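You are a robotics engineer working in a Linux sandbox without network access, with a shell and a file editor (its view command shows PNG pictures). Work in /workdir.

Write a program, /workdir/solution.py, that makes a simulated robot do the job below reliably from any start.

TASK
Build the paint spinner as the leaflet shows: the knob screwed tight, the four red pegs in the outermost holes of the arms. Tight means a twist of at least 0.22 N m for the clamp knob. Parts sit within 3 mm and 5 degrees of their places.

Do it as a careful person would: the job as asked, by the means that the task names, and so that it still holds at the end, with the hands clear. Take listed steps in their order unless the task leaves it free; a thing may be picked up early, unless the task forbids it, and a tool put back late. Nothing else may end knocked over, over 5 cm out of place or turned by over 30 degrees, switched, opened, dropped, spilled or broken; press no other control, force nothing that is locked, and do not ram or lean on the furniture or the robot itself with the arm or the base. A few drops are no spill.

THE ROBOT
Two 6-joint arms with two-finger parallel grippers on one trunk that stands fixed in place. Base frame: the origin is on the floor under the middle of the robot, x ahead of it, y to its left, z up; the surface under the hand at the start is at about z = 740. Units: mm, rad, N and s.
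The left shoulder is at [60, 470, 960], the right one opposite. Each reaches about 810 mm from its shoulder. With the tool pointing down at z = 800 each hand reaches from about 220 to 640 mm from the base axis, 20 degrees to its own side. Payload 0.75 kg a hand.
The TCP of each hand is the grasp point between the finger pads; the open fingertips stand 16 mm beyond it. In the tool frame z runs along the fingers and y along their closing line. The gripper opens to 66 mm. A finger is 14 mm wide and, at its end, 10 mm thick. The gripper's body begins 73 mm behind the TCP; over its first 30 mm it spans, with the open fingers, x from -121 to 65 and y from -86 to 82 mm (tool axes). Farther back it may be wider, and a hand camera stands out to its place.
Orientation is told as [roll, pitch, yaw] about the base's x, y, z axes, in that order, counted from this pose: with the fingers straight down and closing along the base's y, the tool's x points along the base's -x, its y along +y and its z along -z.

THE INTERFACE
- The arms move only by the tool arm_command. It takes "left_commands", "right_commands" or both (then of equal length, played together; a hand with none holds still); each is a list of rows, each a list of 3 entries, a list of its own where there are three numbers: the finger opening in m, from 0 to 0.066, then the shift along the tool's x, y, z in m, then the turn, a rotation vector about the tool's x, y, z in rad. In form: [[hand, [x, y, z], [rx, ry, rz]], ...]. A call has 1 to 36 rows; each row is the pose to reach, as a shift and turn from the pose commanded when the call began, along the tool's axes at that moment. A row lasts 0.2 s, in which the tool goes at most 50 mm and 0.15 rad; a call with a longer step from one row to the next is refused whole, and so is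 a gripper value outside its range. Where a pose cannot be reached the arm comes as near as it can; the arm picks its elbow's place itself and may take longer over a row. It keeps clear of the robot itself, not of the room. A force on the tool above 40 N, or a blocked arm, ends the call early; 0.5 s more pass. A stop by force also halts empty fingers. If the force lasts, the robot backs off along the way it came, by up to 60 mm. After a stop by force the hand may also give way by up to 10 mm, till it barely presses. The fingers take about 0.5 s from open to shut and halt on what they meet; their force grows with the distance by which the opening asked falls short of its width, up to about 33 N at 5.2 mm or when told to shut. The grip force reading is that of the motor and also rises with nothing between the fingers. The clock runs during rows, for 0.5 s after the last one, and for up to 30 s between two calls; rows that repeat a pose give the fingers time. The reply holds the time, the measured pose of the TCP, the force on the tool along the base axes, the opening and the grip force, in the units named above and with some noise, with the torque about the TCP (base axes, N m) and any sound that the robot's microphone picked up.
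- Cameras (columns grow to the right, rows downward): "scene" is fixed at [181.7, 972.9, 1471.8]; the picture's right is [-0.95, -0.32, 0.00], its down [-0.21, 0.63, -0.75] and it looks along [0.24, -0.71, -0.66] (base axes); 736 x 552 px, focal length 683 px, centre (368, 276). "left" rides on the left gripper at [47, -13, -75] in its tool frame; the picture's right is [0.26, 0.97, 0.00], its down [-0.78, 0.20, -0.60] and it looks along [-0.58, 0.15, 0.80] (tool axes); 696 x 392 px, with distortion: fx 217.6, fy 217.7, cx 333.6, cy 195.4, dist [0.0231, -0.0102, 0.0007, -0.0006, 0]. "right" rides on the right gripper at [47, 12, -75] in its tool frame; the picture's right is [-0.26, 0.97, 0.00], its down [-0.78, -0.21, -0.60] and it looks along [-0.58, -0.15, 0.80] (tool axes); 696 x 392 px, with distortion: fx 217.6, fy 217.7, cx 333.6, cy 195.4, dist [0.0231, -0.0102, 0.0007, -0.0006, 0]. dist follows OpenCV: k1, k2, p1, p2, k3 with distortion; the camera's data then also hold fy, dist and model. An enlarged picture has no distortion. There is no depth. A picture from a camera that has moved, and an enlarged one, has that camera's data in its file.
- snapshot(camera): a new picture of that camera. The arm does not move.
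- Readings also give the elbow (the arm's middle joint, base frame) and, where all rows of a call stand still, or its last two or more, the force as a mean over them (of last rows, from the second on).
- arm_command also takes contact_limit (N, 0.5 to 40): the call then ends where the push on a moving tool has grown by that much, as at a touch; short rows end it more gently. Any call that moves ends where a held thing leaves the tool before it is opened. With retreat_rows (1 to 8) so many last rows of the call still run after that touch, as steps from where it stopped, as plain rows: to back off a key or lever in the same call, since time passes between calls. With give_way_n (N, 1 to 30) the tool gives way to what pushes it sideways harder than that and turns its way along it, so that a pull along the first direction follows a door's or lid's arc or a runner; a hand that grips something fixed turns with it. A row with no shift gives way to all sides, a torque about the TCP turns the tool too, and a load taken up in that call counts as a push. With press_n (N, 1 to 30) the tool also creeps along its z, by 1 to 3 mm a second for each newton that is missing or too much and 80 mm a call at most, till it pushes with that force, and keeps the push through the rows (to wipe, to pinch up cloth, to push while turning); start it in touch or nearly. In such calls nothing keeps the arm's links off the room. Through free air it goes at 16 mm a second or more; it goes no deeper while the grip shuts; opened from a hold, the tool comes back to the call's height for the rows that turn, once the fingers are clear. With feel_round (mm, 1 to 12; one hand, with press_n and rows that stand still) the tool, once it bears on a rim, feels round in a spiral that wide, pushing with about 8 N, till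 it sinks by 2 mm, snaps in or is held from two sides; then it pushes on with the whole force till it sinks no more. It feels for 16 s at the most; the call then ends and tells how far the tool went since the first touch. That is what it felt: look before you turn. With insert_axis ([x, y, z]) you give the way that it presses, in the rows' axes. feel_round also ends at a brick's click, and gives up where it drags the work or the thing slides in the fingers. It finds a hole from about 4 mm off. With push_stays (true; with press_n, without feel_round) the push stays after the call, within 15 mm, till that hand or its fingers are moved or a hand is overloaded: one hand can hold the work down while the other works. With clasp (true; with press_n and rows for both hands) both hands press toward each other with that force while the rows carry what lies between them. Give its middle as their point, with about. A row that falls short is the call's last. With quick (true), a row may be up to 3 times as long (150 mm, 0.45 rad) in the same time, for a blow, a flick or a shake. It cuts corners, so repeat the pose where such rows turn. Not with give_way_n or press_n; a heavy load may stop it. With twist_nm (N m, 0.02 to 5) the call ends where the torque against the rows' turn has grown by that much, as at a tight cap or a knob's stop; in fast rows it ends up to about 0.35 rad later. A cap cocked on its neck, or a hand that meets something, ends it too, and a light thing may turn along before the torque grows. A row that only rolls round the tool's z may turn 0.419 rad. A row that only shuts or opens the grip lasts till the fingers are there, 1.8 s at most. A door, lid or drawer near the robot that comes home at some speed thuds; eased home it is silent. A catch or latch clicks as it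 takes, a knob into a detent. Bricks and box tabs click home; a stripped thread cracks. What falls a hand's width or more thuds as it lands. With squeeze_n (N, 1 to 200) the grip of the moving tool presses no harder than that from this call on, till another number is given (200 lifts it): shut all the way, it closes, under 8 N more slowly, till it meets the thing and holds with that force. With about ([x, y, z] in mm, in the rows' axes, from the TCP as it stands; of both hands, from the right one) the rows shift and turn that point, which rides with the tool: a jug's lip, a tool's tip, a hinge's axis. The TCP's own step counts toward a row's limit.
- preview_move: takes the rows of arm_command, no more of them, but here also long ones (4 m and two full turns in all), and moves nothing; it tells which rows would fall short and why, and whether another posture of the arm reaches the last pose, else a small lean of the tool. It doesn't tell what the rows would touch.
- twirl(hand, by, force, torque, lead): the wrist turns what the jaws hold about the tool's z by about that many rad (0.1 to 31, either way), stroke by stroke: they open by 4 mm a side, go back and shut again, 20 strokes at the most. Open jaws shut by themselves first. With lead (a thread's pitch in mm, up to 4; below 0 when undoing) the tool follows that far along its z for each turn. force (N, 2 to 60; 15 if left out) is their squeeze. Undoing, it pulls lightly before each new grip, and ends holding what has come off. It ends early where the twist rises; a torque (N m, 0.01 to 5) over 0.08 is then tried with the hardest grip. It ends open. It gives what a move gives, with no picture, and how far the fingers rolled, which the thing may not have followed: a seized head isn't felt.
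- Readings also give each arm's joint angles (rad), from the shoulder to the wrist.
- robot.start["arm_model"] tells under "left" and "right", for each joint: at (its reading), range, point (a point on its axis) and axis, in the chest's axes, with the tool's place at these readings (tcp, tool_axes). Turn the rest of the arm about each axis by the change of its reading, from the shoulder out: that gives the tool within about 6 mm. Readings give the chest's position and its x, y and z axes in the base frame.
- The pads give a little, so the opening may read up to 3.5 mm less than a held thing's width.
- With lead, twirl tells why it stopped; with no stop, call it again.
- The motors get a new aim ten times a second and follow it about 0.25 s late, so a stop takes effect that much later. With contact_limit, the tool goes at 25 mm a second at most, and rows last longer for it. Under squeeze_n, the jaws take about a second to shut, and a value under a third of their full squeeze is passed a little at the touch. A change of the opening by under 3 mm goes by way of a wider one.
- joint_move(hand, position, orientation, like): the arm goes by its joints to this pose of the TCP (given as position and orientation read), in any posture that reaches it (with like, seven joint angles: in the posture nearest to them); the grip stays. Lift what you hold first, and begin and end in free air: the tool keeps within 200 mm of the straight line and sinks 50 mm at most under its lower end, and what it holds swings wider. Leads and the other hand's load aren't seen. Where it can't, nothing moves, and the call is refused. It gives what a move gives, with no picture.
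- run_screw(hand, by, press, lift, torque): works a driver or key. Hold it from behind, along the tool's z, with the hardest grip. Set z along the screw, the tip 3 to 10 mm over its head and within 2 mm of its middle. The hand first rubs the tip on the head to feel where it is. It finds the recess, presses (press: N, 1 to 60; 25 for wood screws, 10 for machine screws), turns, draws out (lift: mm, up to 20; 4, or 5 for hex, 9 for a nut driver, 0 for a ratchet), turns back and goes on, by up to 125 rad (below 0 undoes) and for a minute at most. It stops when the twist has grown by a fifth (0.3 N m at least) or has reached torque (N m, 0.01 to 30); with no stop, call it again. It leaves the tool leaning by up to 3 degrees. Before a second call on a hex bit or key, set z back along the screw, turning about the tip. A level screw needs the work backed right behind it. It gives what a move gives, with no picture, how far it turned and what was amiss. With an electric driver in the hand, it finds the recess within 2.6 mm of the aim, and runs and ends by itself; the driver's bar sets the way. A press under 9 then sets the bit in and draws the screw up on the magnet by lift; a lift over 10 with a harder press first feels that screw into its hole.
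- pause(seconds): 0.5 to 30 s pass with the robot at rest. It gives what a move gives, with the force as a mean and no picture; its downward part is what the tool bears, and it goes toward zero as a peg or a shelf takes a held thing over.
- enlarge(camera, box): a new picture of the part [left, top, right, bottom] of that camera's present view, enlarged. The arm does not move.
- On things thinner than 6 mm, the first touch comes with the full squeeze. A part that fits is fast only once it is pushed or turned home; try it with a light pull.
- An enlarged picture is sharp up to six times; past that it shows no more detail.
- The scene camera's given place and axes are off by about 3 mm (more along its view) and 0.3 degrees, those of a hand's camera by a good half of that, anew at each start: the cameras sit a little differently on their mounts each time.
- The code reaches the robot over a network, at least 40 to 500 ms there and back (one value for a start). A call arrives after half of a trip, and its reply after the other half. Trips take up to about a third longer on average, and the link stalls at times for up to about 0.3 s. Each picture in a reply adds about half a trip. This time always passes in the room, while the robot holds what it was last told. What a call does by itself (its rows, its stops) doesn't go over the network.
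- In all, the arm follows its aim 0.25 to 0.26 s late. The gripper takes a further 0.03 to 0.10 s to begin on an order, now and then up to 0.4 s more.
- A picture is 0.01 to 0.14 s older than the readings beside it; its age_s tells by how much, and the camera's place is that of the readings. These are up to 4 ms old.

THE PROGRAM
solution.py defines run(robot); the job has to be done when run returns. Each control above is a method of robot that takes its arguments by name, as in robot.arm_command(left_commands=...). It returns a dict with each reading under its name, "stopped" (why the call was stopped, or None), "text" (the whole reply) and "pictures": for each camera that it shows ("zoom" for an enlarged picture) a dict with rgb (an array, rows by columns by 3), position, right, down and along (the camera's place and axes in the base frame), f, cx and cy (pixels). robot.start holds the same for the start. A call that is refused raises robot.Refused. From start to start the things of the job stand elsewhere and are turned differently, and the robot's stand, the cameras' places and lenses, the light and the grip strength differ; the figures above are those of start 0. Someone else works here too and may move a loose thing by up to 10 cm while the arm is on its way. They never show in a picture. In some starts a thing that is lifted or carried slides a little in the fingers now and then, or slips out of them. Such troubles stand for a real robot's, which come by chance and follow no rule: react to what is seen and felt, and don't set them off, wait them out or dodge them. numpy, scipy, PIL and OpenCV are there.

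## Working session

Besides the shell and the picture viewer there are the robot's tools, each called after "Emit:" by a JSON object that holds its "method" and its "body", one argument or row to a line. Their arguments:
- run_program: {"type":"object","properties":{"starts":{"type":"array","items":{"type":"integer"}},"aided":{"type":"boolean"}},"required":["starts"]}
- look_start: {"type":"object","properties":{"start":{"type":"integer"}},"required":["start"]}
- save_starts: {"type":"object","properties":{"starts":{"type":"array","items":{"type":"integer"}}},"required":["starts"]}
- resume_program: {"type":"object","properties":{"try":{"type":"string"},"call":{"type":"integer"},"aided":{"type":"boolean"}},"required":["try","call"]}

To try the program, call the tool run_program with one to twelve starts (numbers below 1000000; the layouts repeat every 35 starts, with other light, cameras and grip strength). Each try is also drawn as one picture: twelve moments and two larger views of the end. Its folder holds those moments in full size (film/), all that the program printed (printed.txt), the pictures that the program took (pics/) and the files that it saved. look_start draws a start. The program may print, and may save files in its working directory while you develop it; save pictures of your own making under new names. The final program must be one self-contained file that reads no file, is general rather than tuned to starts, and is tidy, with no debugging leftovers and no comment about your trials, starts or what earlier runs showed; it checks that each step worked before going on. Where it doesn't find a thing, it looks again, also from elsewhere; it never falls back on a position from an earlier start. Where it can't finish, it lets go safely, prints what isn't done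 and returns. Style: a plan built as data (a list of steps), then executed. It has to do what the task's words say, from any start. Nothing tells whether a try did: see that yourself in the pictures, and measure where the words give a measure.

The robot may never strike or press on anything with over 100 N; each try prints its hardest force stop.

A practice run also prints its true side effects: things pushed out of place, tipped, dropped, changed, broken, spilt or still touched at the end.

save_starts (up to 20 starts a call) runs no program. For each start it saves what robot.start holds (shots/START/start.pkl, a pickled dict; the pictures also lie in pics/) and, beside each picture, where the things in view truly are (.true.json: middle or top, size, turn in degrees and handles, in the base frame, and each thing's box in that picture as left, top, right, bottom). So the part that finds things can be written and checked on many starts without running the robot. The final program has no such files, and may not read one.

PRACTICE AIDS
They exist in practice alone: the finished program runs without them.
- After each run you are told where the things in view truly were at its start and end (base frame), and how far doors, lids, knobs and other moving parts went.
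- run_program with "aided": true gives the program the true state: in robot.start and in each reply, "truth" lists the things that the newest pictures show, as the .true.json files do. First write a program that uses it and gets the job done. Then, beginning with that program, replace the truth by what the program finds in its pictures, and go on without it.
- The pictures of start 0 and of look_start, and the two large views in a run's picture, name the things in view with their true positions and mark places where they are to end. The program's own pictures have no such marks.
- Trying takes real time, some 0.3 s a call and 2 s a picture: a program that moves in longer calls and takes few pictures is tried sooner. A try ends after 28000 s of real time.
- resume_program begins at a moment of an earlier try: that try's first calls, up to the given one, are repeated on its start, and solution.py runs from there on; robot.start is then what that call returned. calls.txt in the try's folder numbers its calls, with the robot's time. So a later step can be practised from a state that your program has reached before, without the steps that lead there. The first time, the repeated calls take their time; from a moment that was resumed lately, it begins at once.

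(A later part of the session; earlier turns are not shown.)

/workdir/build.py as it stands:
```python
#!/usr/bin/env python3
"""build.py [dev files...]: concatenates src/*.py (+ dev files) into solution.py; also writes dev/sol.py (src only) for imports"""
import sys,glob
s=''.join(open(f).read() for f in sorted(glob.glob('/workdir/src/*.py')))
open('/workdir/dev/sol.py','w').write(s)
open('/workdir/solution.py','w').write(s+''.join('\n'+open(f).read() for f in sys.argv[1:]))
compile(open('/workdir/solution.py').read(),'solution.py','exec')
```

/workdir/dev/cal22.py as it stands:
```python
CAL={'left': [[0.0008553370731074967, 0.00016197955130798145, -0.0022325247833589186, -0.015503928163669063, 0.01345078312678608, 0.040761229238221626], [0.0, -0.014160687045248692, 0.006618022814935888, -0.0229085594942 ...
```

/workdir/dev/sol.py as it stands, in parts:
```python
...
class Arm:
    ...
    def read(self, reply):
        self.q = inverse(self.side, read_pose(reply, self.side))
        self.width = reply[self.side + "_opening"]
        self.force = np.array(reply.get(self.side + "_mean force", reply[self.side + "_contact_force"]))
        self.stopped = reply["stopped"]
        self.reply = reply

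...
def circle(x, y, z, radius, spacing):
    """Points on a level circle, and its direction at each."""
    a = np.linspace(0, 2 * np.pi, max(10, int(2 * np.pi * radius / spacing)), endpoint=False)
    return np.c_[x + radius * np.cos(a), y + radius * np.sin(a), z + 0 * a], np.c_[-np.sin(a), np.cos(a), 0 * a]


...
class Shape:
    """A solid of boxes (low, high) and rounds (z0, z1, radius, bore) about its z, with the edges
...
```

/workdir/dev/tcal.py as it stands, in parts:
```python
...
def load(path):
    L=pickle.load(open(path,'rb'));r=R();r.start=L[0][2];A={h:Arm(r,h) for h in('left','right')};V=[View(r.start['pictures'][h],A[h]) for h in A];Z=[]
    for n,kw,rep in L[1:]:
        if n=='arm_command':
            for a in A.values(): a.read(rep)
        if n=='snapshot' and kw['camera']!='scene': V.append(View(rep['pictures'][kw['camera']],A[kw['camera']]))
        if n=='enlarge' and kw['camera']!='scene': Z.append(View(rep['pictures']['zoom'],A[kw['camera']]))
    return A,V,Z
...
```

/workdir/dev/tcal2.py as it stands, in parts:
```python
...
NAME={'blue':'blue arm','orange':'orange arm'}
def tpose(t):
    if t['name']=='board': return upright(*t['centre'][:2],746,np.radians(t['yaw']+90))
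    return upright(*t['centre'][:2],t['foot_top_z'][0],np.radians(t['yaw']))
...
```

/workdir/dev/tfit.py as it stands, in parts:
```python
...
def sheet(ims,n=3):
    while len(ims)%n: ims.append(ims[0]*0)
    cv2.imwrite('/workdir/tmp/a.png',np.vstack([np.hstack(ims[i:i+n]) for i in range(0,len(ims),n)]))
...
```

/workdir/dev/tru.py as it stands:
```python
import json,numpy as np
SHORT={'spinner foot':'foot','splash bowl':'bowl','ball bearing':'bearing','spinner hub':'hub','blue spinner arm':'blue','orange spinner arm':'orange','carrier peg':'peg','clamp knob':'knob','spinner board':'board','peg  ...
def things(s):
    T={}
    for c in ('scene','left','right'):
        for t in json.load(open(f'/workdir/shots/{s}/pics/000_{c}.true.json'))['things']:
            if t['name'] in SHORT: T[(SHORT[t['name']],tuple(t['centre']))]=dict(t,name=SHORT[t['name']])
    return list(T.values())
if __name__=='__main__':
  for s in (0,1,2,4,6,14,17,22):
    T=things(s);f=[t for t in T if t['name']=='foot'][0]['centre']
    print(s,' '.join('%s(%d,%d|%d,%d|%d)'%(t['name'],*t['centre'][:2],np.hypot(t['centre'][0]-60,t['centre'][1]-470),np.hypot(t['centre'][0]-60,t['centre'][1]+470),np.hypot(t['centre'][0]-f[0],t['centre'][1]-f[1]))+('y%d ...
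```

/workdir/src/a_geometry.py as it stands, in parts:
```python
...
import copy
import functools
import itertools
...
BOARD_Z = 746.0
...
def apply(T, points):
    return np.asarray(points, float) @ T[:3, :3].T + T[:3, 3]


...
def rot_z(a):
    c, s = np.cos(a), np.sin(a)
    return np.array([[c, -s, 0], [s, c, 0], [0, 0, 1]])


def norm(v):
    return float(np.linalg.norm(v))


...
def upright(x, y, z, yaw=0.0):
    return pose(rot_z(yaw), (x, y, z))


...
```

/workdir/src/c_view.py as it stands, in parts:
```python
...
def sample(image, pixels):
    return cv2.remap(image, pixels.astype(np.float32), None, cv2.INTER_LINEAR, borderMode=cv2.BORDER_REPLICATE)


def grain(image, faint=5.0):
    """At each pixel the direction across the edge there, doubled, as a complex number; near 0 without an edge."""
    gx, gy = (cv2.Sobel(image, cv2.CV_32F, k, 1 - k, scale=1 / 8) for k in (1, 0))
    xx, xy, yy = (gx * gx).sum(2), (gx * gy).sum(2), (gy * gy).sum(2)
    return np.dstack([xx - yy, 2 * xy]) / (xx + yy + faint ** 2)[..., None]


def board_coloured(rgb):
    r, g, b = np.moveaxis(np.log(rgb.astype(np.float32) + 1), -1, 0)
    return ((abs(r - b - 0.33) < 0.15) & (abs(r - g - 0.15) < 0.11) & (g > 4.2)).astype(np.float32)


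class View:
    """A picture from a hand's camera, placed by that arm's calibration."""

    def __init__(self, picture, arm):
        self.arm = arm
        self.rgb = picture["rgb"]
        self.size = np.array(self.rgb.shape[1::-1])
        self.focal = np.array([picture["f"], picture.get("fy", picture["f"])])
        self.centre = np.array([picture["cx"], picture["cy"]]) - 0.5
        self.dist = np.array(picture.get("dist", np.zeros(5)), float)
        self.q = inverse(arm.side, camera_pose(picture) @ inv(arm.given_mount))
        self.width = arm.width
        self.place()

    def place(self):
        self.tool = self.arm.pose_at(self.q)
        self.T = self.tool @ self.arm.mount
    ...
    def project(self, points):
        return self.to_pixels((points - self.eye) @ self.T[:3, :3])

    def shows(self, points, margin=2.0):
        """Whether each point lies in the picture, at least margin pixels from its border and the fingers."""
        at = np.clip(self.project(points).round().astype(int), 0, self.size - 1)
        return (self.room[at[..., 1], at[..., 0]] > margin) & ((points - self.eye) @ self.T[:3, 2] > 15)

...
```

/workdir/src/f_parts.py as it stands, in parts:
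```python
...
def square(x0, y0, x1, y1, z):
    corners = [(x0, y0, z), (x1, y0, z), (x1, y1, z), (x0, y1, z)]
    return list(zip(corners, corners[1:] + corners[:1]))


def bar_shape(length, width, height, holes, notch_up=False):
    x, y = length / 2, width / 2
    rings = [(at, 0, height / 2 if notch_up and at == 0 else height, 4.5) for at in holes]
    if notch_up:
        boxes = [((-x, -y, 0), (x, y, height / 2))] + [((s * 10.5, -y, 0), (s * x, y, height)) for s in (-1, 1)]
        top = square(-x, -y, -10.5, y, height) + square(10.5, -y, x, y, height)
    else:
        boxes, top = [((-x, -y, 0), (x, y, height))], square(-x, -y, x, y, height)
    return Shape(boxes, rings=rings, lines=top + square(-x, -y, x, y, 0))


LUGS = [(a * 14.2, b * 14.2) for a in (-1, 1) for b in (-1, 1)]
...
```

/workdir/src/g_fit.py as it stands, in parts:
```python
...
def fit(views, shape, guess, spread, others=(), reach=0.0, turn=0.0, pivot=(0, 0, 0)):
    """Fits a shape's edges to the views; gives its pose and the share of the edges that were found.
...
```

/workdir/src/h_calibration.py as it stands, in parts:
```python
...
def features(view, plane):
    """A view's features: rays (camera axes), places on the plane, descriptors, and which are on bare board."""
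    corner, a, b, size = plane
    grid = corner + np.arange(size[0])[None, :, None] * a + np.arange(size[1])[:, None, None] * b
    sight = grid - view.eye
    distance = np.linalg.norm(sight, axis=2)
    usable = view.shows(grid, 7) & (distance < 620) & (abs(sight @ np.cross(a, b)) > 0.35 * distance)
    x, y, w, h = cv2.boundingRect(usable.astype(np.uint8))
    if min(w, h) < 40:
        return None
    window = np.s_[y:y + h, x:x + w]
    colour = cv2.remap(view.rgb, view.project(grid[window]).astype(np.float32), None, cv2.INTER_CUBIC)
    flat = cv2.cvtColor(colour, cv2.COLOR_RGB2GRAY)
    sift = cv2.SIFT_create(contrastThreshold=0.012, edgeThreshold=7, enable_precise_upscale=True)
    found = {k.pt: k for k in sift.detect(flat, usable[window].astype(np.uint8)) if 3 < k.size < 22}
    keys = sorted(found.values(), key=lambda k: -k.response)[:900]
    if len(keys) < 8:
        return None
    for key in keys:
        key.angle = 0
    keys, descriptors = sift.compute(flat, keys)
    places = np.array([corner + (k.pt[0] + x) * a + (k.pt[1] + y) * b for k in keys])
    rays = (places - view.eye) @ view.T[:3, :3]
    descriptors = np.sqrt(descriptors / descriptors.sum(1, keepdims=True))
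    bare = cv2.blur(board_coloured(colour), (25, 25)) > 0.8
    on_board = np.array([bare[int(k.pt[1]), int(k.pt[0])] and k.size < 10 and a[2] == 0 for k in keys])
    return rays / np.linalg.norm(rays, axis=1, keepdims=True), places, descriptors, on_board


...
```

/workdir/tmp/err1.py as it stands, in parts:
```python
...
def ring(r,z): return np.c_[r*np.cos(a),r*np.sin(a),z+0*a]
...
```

View /workdir/tmp/a.png

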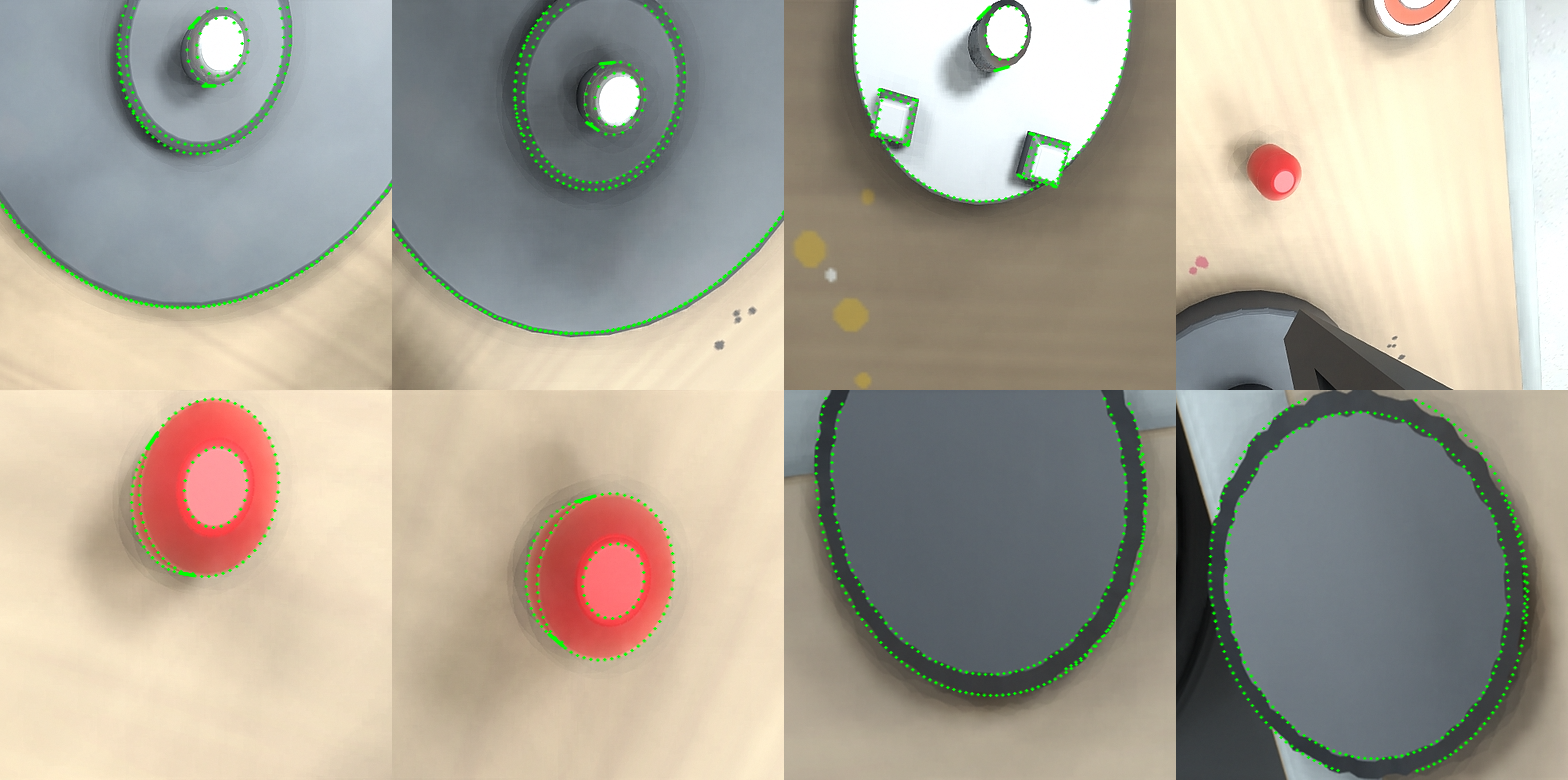

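```bash
cd /workdir && python3 - <<'E'
s=open('src/f_parts.py').read()
a=s.index("LUGS =")
s=s[:a].replace("4.5) for at","4.27) for at")+'''LUGS = [(a * 14.1, b * 14.1) for a in (-1, 1) for b in (-1, 1)]
ARM_HOLES = (-92, -58, 0, 58, 92)
SHAPES = {
    "board": Shape([((-180, -450, -6), (180, 450, 0))], lines=square(-180, -450, 180, 450, 0), spacing=100),
    "holder": bar_shape(200, 36, 14, (-75, -25, 25, 75)),
    "foot": Shape(rounds=[(0, 19, 64.7, 0), (19, 34.6, 19.9, 0), (34, 36, 18, 0), (36, 59.7, 5.8, 0), (59, 62, 4.3, 0)],
                  rings=[(0, 0, z, r) for z, r in ((0.5, 64.7), (19, 64.7), (34.6, 19.9), (36, 18), (59.7, 5.8), (62, 4.3))],
                  flanks=[(36, 59.7, 5.85, 5.85)], spacing=10),
    "bowl": Shape(rounds=[(0, 3, 125, 21), (0, 84, 125, 122), (0, 12, 25, 21)], spacing=14,
                  rings=[(0, 0, 84, 125), (0, 0, 84, 122), (0, 0, 12, 21), (0, 0, 12, 25)]),
    "bearing": Shape(rounds=[(0, 9.6, 16, 6.15)],
                     rings=[(0, 0, z, r) for z, r in ((10, 6.15), (9.6, 9.13), (9.6, 13.25), (10, 15.95), (0.4, 16))]),
    "hub": Shape([((x - 3.3, y - 3.3, 30), (x + 3.3, y + 3.3, 37)) for x, y in LUGS], [(0, 30, 24, 0), (30, 52, 4, 0)],
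                 rings=[(0, 0, 0, 24), (0, 0, 30, 23.85), (0, 0, 53, 3.05)], flanks=[(0, 30, 24, 24), (30, 52, 4, 4)],
                 lines=[line for x, y in LUGS for half, z in ((3.3, 37), (2.6, 39))
                        for line in square(x - half, y - half, x + half, y + half, z)]),
    "blue arm": bar_shape(210, 20, 12, ARM_HOLES, notch_up=True),
    "orange arm": bar_shape(210, 20, 12, ARM_HOLES),
    "knob": Shape(rounds=[(1, 15.7, 16.8, 0), (0, 18, 14.9, 0)], flanks=[(1.2, 15.7, 16.9, 16.9)],
                  rings=[(0, 0, 1.2, 16.8), (0, 0, 15.7, 16.8), (0, 0, 18, 14.9)]),
    "peg": Shape(rounds=[(0, 11, 3.75, 0), (11, 32.7, 8, 0), (32, 36, 6, 0), (36, 40, 3.5, 0)],
                 rings=[(0, 0, 11, 8), (0, 0, 32.7, 8), (0, 0, 40, 3.45)],
                 flanks=[(1, 11, 3.75, 3.75), (11, 32.7, 8, 8), (32.7, 39.3, 8, 4.3)]),
}
'''
open('src/f_parts.py','w').write(s)
E
./build.py
cat > dev/tcol.py <<'E'
import sys;sys.path.insert(0,'dev')
from tcal import *
from tru import things
from tcal2 import tpose,NAME
def loadcal(s):
    A,V,Z=load(f'runs/010_start{s}/log.pkl');c=pickle.load(open(f'tmp/calib{s}.pkl','rb'))
    for h,a in A.items(): a.offsets,a.flex,a.mount=c[h]
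    for v in V+Z:v.place()
    return A,V,Z
if __name__=='__main__':
  rng=np.random.default_rng(0);ring=lambda r,z:circle(0,0,z,r,1e3)[0]
  PT={'board':np.c_[rng.uniform(-160,160,100),rng.uniform(-400,400,100),np.zeros(100)],'blue':[(x,0,12) for x in(-75,-40,-30,30,40,75)],'peg':[(0,0,22),(0,0,26),(0,0,32)],'knob':ring(8,18),'foot':ring(45,20),'holder':[(x,0,14) for x in(-50,0,50)],'hub':ring(11,30),'bowl':ring(123.5,84),'bearing':ring(11.2,10)}
  PT['orange']=PT['blue'];C={}
  for s in (0,1,2,4,6,14,17,22):
    A,V,Z=loadcal(s)
    for t in things(s):
        if t['name'] not in PT: continue
        T=tpose(t);vs=[v for v in V if norm(v.eye-T[:3,3])<420 and v.shows(T[:3,3][None],8)[0]]
        if t['name']!='board' and vs: T,q=fit(vs,SHAPES[NAME.get(t['name'],t['name'])],T,(9,9,4,.05,.05,.02),reach=7)
        for v in vs:
            W=apply(T,PT[t['name']]);W=W[v.shows(W,4)]
            if len(W):
                c=np.log(sample(v.rgb,v.project(W)[None])[0]+8.);m=np.log(np.median(v.rgb[v.room>3][::7].mean(1))+8)
                C.setdefault(t['name'],[]).append(np.median(np.c_[c[:,0]-c[:,1],c[:,1]-c[:,2],c.mean(1)-m],0))
  for k,c in C.items(): print(k,len(c),*np.percentile(c,[3,15,50,85,97],axis=0).T)
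E
python3 dev/tcol.py
```

```text
foot 33 [-0.08 -0.07 -0.01  0.    0.  ] [-0.07 -0.06 -0.03 -0.01  0.01] [-0.68 -0.67 -0.52 -0.46 -0.31]
bowl 9 [-0.03 -0.02  0.    0.02  0.02] [0.   0.   0.03 0.05 0.05] [0.19 0.2  0.23 0.37 0.39]
bearing 36 [0.38 0.47 0.67 0.75 0.78] [0.06 0.13 0.18 0.23 0.24] [-0.44 -0.42 -0.33 -0.24  0.01]
hub 28 [-0.05 -0.02  0.01  0.03  0.05] [-0.03 -0.01  0.01  0.03  0.04] [-0.05  0.05  0.31  0.51  0.55]
blue 45 [-0.54 -0.49 -0.43 -0.36 -0.25] [-0.57 -0.54 -0.5  -0.46 -0.34] [-0.44 -0.38 -0.32 -0.25 -0.09]
orange 31 [0.54 0.57 0.65 0.67 0.68] [0.53 0.74 0.83 0.88 0.91] [-0.38 -0.36 -0.32 -0.23 -0.11]
peg 127 [1.02 1.12 1.18 1.22 1.24] [-0.02  0.    0.04  0.07  0.09] [-0.95 -0.82 -0.73 -0.63 -0.54]
knob 31 [-0.06 -0.03  0.    0.04  0.06] [-0.06 -0.04  0.    0.03  0.05] [-1.07 -0.98 -0.89 -0.72 -0.51]
board 38 [0.03 0.09 0.12 0.15 0.17] [0.05 0.14 0.17 0.2  0.21] [-0.14 -0.09 -0.04  0.02  0.09]
holder 25 [0.09 0.14 0.16 0.18 0.19] [0.26 0.28 0.3  0.32 0.34] [0.1  0.14 0.17 0.24 0.27]
```

```bash
cd /workdir && python3 - <<'E'
s=open('src/c_view.py').read()
a=s.index("def board_coloured");b=s.index("class View")
s=s[:a]+'''def likeness(rgb, brightness, colour):
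    """How like a colour each pixel is, from 0 to 1.  A colour is log red/green, log green/blue
    and the log brightness over that of the whole picture."""
    r, g, b = np.moveaxis(np.log(rgb.astype(np.float32) + 8), -1, 0)
    chroma = ((r - g - colour[0]) ** 2 + (g - b - colour[1]) ** 2) / (0.08 + 0.2 * norm(colour[:2])) ** 2
    return np.exp(-0.5 * (chroma + (((r + g + b) / 3 - np.log(brightness + 8) - colour[2]) / 0.35) ** 2))


'''+s[b:]
s=s.replace('''        self.place()

    def place''','''        self.place()
        self.brightness = np.median(self.rgb[self.room > 3][::7].mean(1))

    def place''')
open('src/c_view.py','w').write(s)
s=open('src/h_calibration.py').read()
s=s.replace("cv2.blur(board_coloured(colour), (25, 25)) > 0.8",'cv2.blur(1.0 * (likeness(colour, view.brightness, KINDS["board"].colour) > 0.4), (25, 25)) > 0.8')
open('src/h_calibration.py','w').write(s)
s=open('src/f_parts.py').read()
s+='''

@dataclasses.dataclass
class Kind:
    """How a thing is recognised: its colour, the height of its telling slice and the turn after
    which it looks the same (0 if it is round)."""
    colour: tuple
    level: float
    period: float = 0.0


KINDS = {
    "board": Kind((0.12, 0.17, -0.04), -0.2, np.pi),
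    "holder": Kind((0.16, 0.3, 0.18), 13.5, np.pi),
    "foot": Kind((-0.02, -0.03, -0.55), 18.5),
    "bowl": Kind((0, 0.03, 0.3), 83.5),
    "bearing": Kind((0.6, 0.17, -0.3), 9.5),
    "hub": Kind((0, 0.01, 0.3), 29.5, np.pi / 2),
    "blue arm": Kind((-0.43, -0.5, -0.3), 11.5, np.pi),
    "orange arm": Kind((0.63, 0.8, -0.3), 11.5, np.pi),
    "knob": Kind((0, 0, -0.88), 15),
    "peg": Kind((1.17, 0.04, -0.72), 25),
}
'''
open('src/f_parts.py','w').write(s)
s=open('src/a_geometry.py').read().replace("import functools","import dataclasses\nimport functools");open('src/a_geometry.py','w').write(s)
E
cat > src/i_search.py <<'E'


# ---------------------------------------------------------------- finding things

CELL = 1.5
BENCH = (215, -520, 760, 800)


def top_view(views, area, z, colour):
    """The views merged on a level grid: its points, their likeness to a colour, and the grain."""
    xs, ys = np.arange(area[0], area[2], CELL), np.arange(area[1], area[3], CELL)
    grid = np.dstack(np.broadcast_arrays(xs[:, None], ys, z))
    total = np.zeros(grid.shape[:2] + (4,), np.float32)
    for view in views:
        window = np.s_[:, slice(*np.searchsorted(ys, view.eye[1] + np.array([-450, 450])))]
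        if grid[window].shape[1] > 3:
            distance = np.linalg.norm(grid[window] - view.eye, axis=2)
            weight = view.shows(grid[window], 3) * (distance < 550) * (300 / distance) ** 3
            flat = sample(view.rgb, view.project(grid[window])).astype(np.float32)
            layers = np.dstack([likeness(flat, view.brightness, colour), grain(flat), np.ones_like(weight)])
            total[window] += weight[..., None] * layers
    merged = total[..., :3] / (total[..., 3:] + 0.05)
    return grid, merged[..., 0], cv2.GaussianBlur(merged[..., 1:], (0, 0), 0.8)


def candidates(views, name, area, count, floor=BOARD_Z):
    """The likeliest poses of a thing that stands on a floor, by its colour and its outline from above."""
    shape, kind = SHAPES[name], KINDS[name]
    grid, alike, field = top_view(views, area, floor + kind.level, kind.colour)
    span = CELL * np.arange(-int(shape.radius / CELL) - 6, int(shape.radius / CELL) + 7)
    cut = np.stack(np.broadcast_arrays(span[:, None], span, kind.level), -1).reshape(-1, 3)
    yaws = np.arange(0, kind.period, 0.085) if kind.period > 2 and name != "board" else [0.0]
    scores = []
    for yaw in yaws:
        distance = shape.distance(np.c_[(cut @ rot_z(yaw))[:, :2], cut[:, 2]]).reshape(len(span), -1)
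        body, around = 1.0 * (distance < 0), 1.0 * (abs(distance - 5) < 3)
        edge = grain(cv2.GaussianBlur(100 * body.astype(np.float32), (0, 0), 0.6)[..., None].repeat(3, 2), 30)
        kernels = [body / body.sum() - around / around.sum(), *np.moveaxis(edge / np.linalg.norm(edge, axis=2).sum(), 2, 0)]
        scores.append(sum(cv2.filter2D(np.ascontiguousarray(layer), -1, kernel, borderType=cv2.BORDER_CONSTANT)
                          for layer, kernel in zip((alike, field[..., 0], field[..., 1]), kernels)))
    best, found = np.max(scores, axis=0), []
    for _ in range(count):
        cell = np.unravel_index(best.argmax(), best.shape)
        found.append((best[cell], upright(*grid[cell][:2], floor, yaws[np.argmax([s[cell] for s in scores])])))
        best[np.linalg.norm(grid - grid[cell], axis=2) < min(2 * shape.radius, 50)] = -1
    return found
E
sed -i 's/gx, gy = (cv2.Sobel/gx, gy = (cv2.Sobel/' src/c_view.py; ./build.py
cat > dev/tdet.py <<'E'
import sys;sys.path.insert(0,'dev')
from tcol import *
for s in map(int,sys.argv[1:]):
    A,V,Z=loadcal(s);TT=things(s);print('start',s)
    for n in KINDS:
        t0=time.time();C=candidates(V,n,BENCH,6 if n=='peg' else 3);t1=time.time();tr=[t for t in TT if NAME.get(t['name'],t['name'])==n];o=[]
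        for sc,T in C:
            vs=sorted([v for v in V if v.shows(apply(T,[(0,0,KINDS[n].level)]),5)[0]],key=lambda v:-norm(v.eye-T[:3,3]))[-4:]
            q=fit(vs,SHAPES[n],T,(5,5,4,.1,.1,.1),reach=5,turn=.8 if n=='hub' else .06 if KINDS[n].period else 0)[1] if vs else 0
            d=min([norm(T[:2,3]-t['centre'][:2]) for t in tr] or [-1]);o.append(('*' if 0<=d<12 else '')+'%.2f/%.2f'%(sc,q))
        print('   %-10s'%n,*o,'n',len(tr),'%.1f+%.1fs'%(t1-t0,time.time()-t1))
E
export OMP_NUM_THREADS=1; (python3 dev/tdet.py 0 1 2 4 > tmp/o1 2>&1 &  python3 dev/tdet.py 6 14 17 22 > tmp/o2 2>&1; wait); cat tmp/o1 tmp/o2 | sort -s -k1,1 | grep -v ^start
```

```text
   bearing    *1.13/0.86 0.50/0.33 0.47/0.32 n 1 2.1+1.2s
   bearing    *1.04/0.94 0.46/0.34 0.46/0.27 n 1 2.5+1.2s
   bearing    *1.07/0.62 0.50/0.33 0.43/0.27 n 1 1.7+0.9s
   bearing    *1.02/0.77 0.48/0.39 0.44/0.21 n 1 1.9+1.0s
   bearing    *1.06/0.82 0.47/0.43 0.37/0.28 n 1 2.0+1.2s
   bearing    *1.13/0.78 0.50/0.33 0.47/0.26 n 1 2.5+1.2s
   bearing    *1.14/0.75 0.54/0.34 0.39/0.32 n 1 1.7+0.8s
   bearing    *1.02/0.78 0.50/0.37 0.45/0.24 n 1 1.9+0.8s
   blue arm   *1.49/0.98 0.85/0.55 0.84/0.52 n 1 6.7+1.5s
   blue arm   *1.42/0.99 0.88/0.57 0.85/0.50 n 1 7.5+1.7s
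   blue arm   *1.37/0.98 0.84/0.58 0.81/0.57 n 1 7.3+1.4s
   blue arm   *1.26/0.91 0.79/0.53 0.77/0.50 n 1 7.0+1.5s
   blue arm   *1.29/0.97 0.80/0.52 0.78/0.53 n 1 7.0+1.6s
   blue arm   *1.31/0.96 0.80/0.48 0.77/0.37 n 1 7.7+1.7s
   blue arm   *1.29/0.99 0.81/0.55 0.79/0.53 n 1 6.7+1.4s
   blue arm   *1.21/0.88 0.79/0.52 0.72/0.90 n 1 6.9+1.5s
   board      *0.67/0.75 0.62/0.87 0.51/0.66 n 1 2.5+2.1s
   board      *0.87/0.82 0.75/0.77 0.63/0.62 n 1 2.7+2.5s
   board      *0.72/0.88 0.64/0.85 0.53/0.75 n 1 2.3+1.9s
   board      *0.85/0.86 0.81/0.81 0.69/0.69 n 1 2.4+1.9s
   board      *0.82/0.89 0.70/0.73 0.60/0.66 n 1 2.3+2.0s
   board      *0.92/0.77 0.82/0.77 0.74/0.72 n 1 2.6+2.3s
   board      0.69/0.73 *0.67/0.82 0.54/0.61 n 1 2.4+1.9s
   board      *0.98/0.80 0.78/0.76 0.67/0.65 n 1 2.5+2.0s
   bowl       *0.87/0.78 0.31/0.18 0.17/0.19 n 1 2.0+0.9s
   bowl       *0.98/0.83 0.27/0.25 0.19/0.20 n 1 2.4+1.3s
   bowl       *1.04/0.82 0.33/0.26 0.21/0.24 n 1 2.1+0.9s
   bowl       *0.94/0.74 0.31/0.19 0.18/0.18 n 1 1.9+1.0s
   bowl       *0.78/0.74 0.24/0.22 0.17/0.16 n 1 1.9+1.0s
   bowl       *0.91/0.76 0.35/0.20 0.22/0.19 n 1 2.4+1.3s
   bowl       *1.03/0.72 0.25/0.23 0.21/0.21 n 1 2.0+0.6s
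   bowl       *0.89/0.71 0.31/0.28 0.19/0.20 n 1 2.0+0.7s
   foot       *1.56/0.68 0.27/0.31 0.26/0.25 n 1 1.9+1.1s
   foot       *1.32/0.81 0.31/0.35 0.23/0.13 n 1 2.3+1.2s
   foot       *1.55/0.75 0.25/0.31 0.25/0.31 n 1 2.0+1.2s
   foot       *1.54/0.76 0.28/0.22 0.28/0.32 n 1 1.9+1.1s
   foot       *1.43/0.76 0.25/0.23 0.25/0.12 n 1 1.9+1.1s
   foot       *1.38/0.68 0.26/0.34 0.24/0.11 n 1 2.4+1.3s
   foot       *1.45/0.71 0.30/0.27 0.28/0.29 n 1 2.1+1.0s
   foot       *1.35/0.76 0.26/0.26 0.23/0.24 n 1 1.9+0.9s
   holder     *1.27/0.92 0.84/0.75 0.77/0.64 n 1 5.5+1.5s
   holder     *1.06/0.97 0.71/0.83 0.68/0.75 n 1 6.4+1.5s
   holder     *1.19/0.95 0.79/0.76 0.78/0.59 n 1 5.4+1.3s
   holder     *1.14/0.88 0.81/0.50 0.79/0.38 n 1 5.6+1.2s
   holder     *1.07/0.97 0.80/0.49 0.79/0.44 n 1 5.6+1.1s
   holder     *1.09/0.92 0.74/0.62 0.72/0.72 n 1 6.4+1.5s
   holder     *1.08/0.92 0.74/0.72 0.70/0.56 n 1 5.6+1.4s
   holder     *1.10/0.95 0.73/0.68 0.72/0.62 n 1 5.5+1.3s
   hub        *1.23/0.75 0.48/0.33 0.43/0.16 n 1 2.3+2.2s
   hub        *1.14/0.77 0.37/0.20 0.35/0.27 n 1 2.2+1.6s
   hub        *1.32/0.78 0.45/0.20 0.36/0.30 n 1 1.8+2.2s
   hub        *1.40/0.72 0.39/0.29 0.32/0.19 n 1 2.0+2.1s
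   hub        0.46/0.16 0.35/0.14 0.35/0.17 n 1 2.2+1.7s
   hub        *0.86/0.56 0.46/0.34 0.39/0.11 n 1 2.3+2.0s
   hub        *1.17/0.73 0.45/0.27 0.44/0.15 n 1 1.9+1.6s
   hub        *1.03/0.75 0.44/0.40 0.40/0.18 n 1 2.0+2.2s
   knob       *1.36/0.87 0.70/0.22 0.61/0.37 n 1 2.2+1.0s
   knob       *1.23/0.89 0.63/0.63 0.60/0.49 n 1 2.1+1.0s
   knob       *1.51/0.87 0.55/0.43 0.53/0.47 n 1 1.9+1.0s
   knob       *1.37/0.79 0.59/0.54 0.58/0.51 n 1 1.8+1.0s
   knob       *1.35/0.81 0.69/0.52 0.57/0.53 n 1 2.2+1.1s
   knob       *1.32/0.77 0.75/0.31 0.61/0.51 n 1 2.1+1.0s
   knob       *1.02/0.71 0.71/0.22 0.64/0.45 n 1 2.0+0.7s
   knob       *1.13/0.85 0.68/0.65 0.67/0.40 n 1 1.9+0.7s
   orange arm *1.48/0.98 1.09/0.64 1.08/0.61 n 1 6.7+1.4s
   orange arm *1.55/0.93 1.12/0.52 1.11/0.62 n 1 7.2+1.5s
   orange arm *1.40/0.98 1.03/0.64 0.96/0.54 n 1 6.3+1.5s
   orange arm *1.35/0.94 1.01/0.61 1.01/0.59 n 1 6.1+1.2s
   orange arm *1.34/0.98 1.03/0.57 1.00/0.66 n 1 6.8+1.5s
   orange arm *1.50/0.92 1.10/0.59 1.04/0.59 n 1 7.0+1.5s
   orange arm *1.35/0.90 0.96/0.59 0.94/0.53 n 1 6.6+1.3s
   orange arm *1.48/0.98 1.08/0.63 1.06/0.56 n 1 6.4+1.2s
   peg        *1.04/0.85 *1.01/0.77 *0.78/0.73 *0.75/0.77 0.35/0.39 0.31/0.35 n 4 2.4+2.6s
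   peg        *1.04/0.84 *1.01/0.82 *0.89/0.73 *0.80/0.72 *0.49/0.38 0.36/0.60 n 4 2.0+2.0s
   peg        *1.16/0.81 *1.11/0.86 *1.06/0.81 *0.85/0.79 0.27/0.32 0.26/0.45 n 4 2.0+2.3s
   peg        *1.11/0.84 *1.08/0.74 *0.86/0.77 *0.84/0.72 0.33/0.30 0.33/0.40 n 4 1.9+1.6s
   peg        *1.09/0.79 *0.92/0.78 *0.82/0.77 *0.74/0.80 0.38/0.59 0.33/0.48 n 4 2.4+2.4s
   peg        *1.11/0.77 *0.84/0.80 *0.82/0.66 *0.80/0.70 0.53/0.41 0.40/0.40 n 4 2.0+2.0s
   peg        *1.14/0.80 *1.05/0.79 *1.01/0.79 *0.82/0.76 0.31/0.37 0.28/0.34 n 4 2.2+2.1s
   peg        *1.06/0.82 *1.02/0.75 *0.83/0.77 *0.75/0.75 0.58/0.55 0.39/0.33 n 4 1.9+1.8s
```

```bash
cd /workdir && cat > tmp/t.py <<'E'
import sys;sys.path.insert(0,'dev')
from tcol import *
from tfit import sheet,draw
A,V,Z=loadcal(6);t=[t for t in things(6) if t['name']=='hub'][0];print(t);T=tpose(t)
vs=[v for v in V if v.shows(apply(T,[(0,0,30)]),1)[0]];print([(v.arm.side,int(norm(v.eye-T[:3,3]))) for v in vs])
ims=[]
for v in vs[:8]:
    u=v.project(apply(T,(0,0,25))).astype(int);im=cv2.copyMakeBorder(v.rgb[...,::-1],60,60,60,60,0)[u[1]:u[1]+120,u[0]:u[0]+120];ims.append(cv2.resize(im,(300,300),interpolation=cv2.INTER_CUBIC))
sheet(ims,4)
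for s in range(24):
    print(s,[(t['name'],t['centre'][:2],t['tilt'],t['foot_top_z'][0]) for t in things(s) if t['tilt']>2 or t['foot_top_z'][0]<744 and t['name'] not in('board','leaflet')])
E
python3 tmp/t.py
```

```text
{'name': 'hub', 'centre': [672.0, -207.0, 772.0], 'size': [48.0, 48.0, 53.0], 'yaw': 60.0, 'tilt': 0, 'foot_top_z': [746.0, 799.0], 'box': [324, 240, 345, 268]}
[('right', 522), ('left', 642), ('left', 588), ('right', 560), ('right', 444), ('right', 344), ('right', 543), ('right', 421), ('right', 515), ('right', 380)]
0 []
1 [('knob', [683.0, -190.0], 0, 740.0)]
2 [('orange', [428.0, -314.0], 9, 740.0)]
3 [('bearing', [404.0, -311.0], 0, 740.0)]
4 []
5 [('blue', [286.0, -370.0], 3, 740.0)]
6 []
7 [('hub', [438.0, -211.0], 0, 740.0)]
8 []
9 [('knob', [612.0, -190.0], 0, 740.0)]
10 [('peg', [392.0, -311.0], 0, 740.0)]
11 [('orange', [483.0, -408.0], 9, 740.0), ('peg', [687.0, -208.0], 0, 740.0)]
12 []
13 [('orange', [647.0, -277.0], 5, 740.0)]
14 [('hub', [326.0, -299.0], 14, 738.0), ('orange', [549.0, -321.0], 7, 740.0)]
15 [('knob', [597.0, -353.0], 0, 740.0)]
16 [('orange', [504.0, -324.0], 0, 740.0), ('peg', [298.0, -308.0], 0, 740.0)]
17 [('orange', [669.0, -140.0], 0, 740.0), ('knob', [371.0, -211.0], 19, 739.0)]
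18 []
19 [('peg', [581.0, -364.0], 0, 740.0)]
20 []
21 [('peg', [657.0, -128.0], 0, 740.0)]
22 [('blue', [470.0, -222.0], 6, 740.0)]
23 []
```

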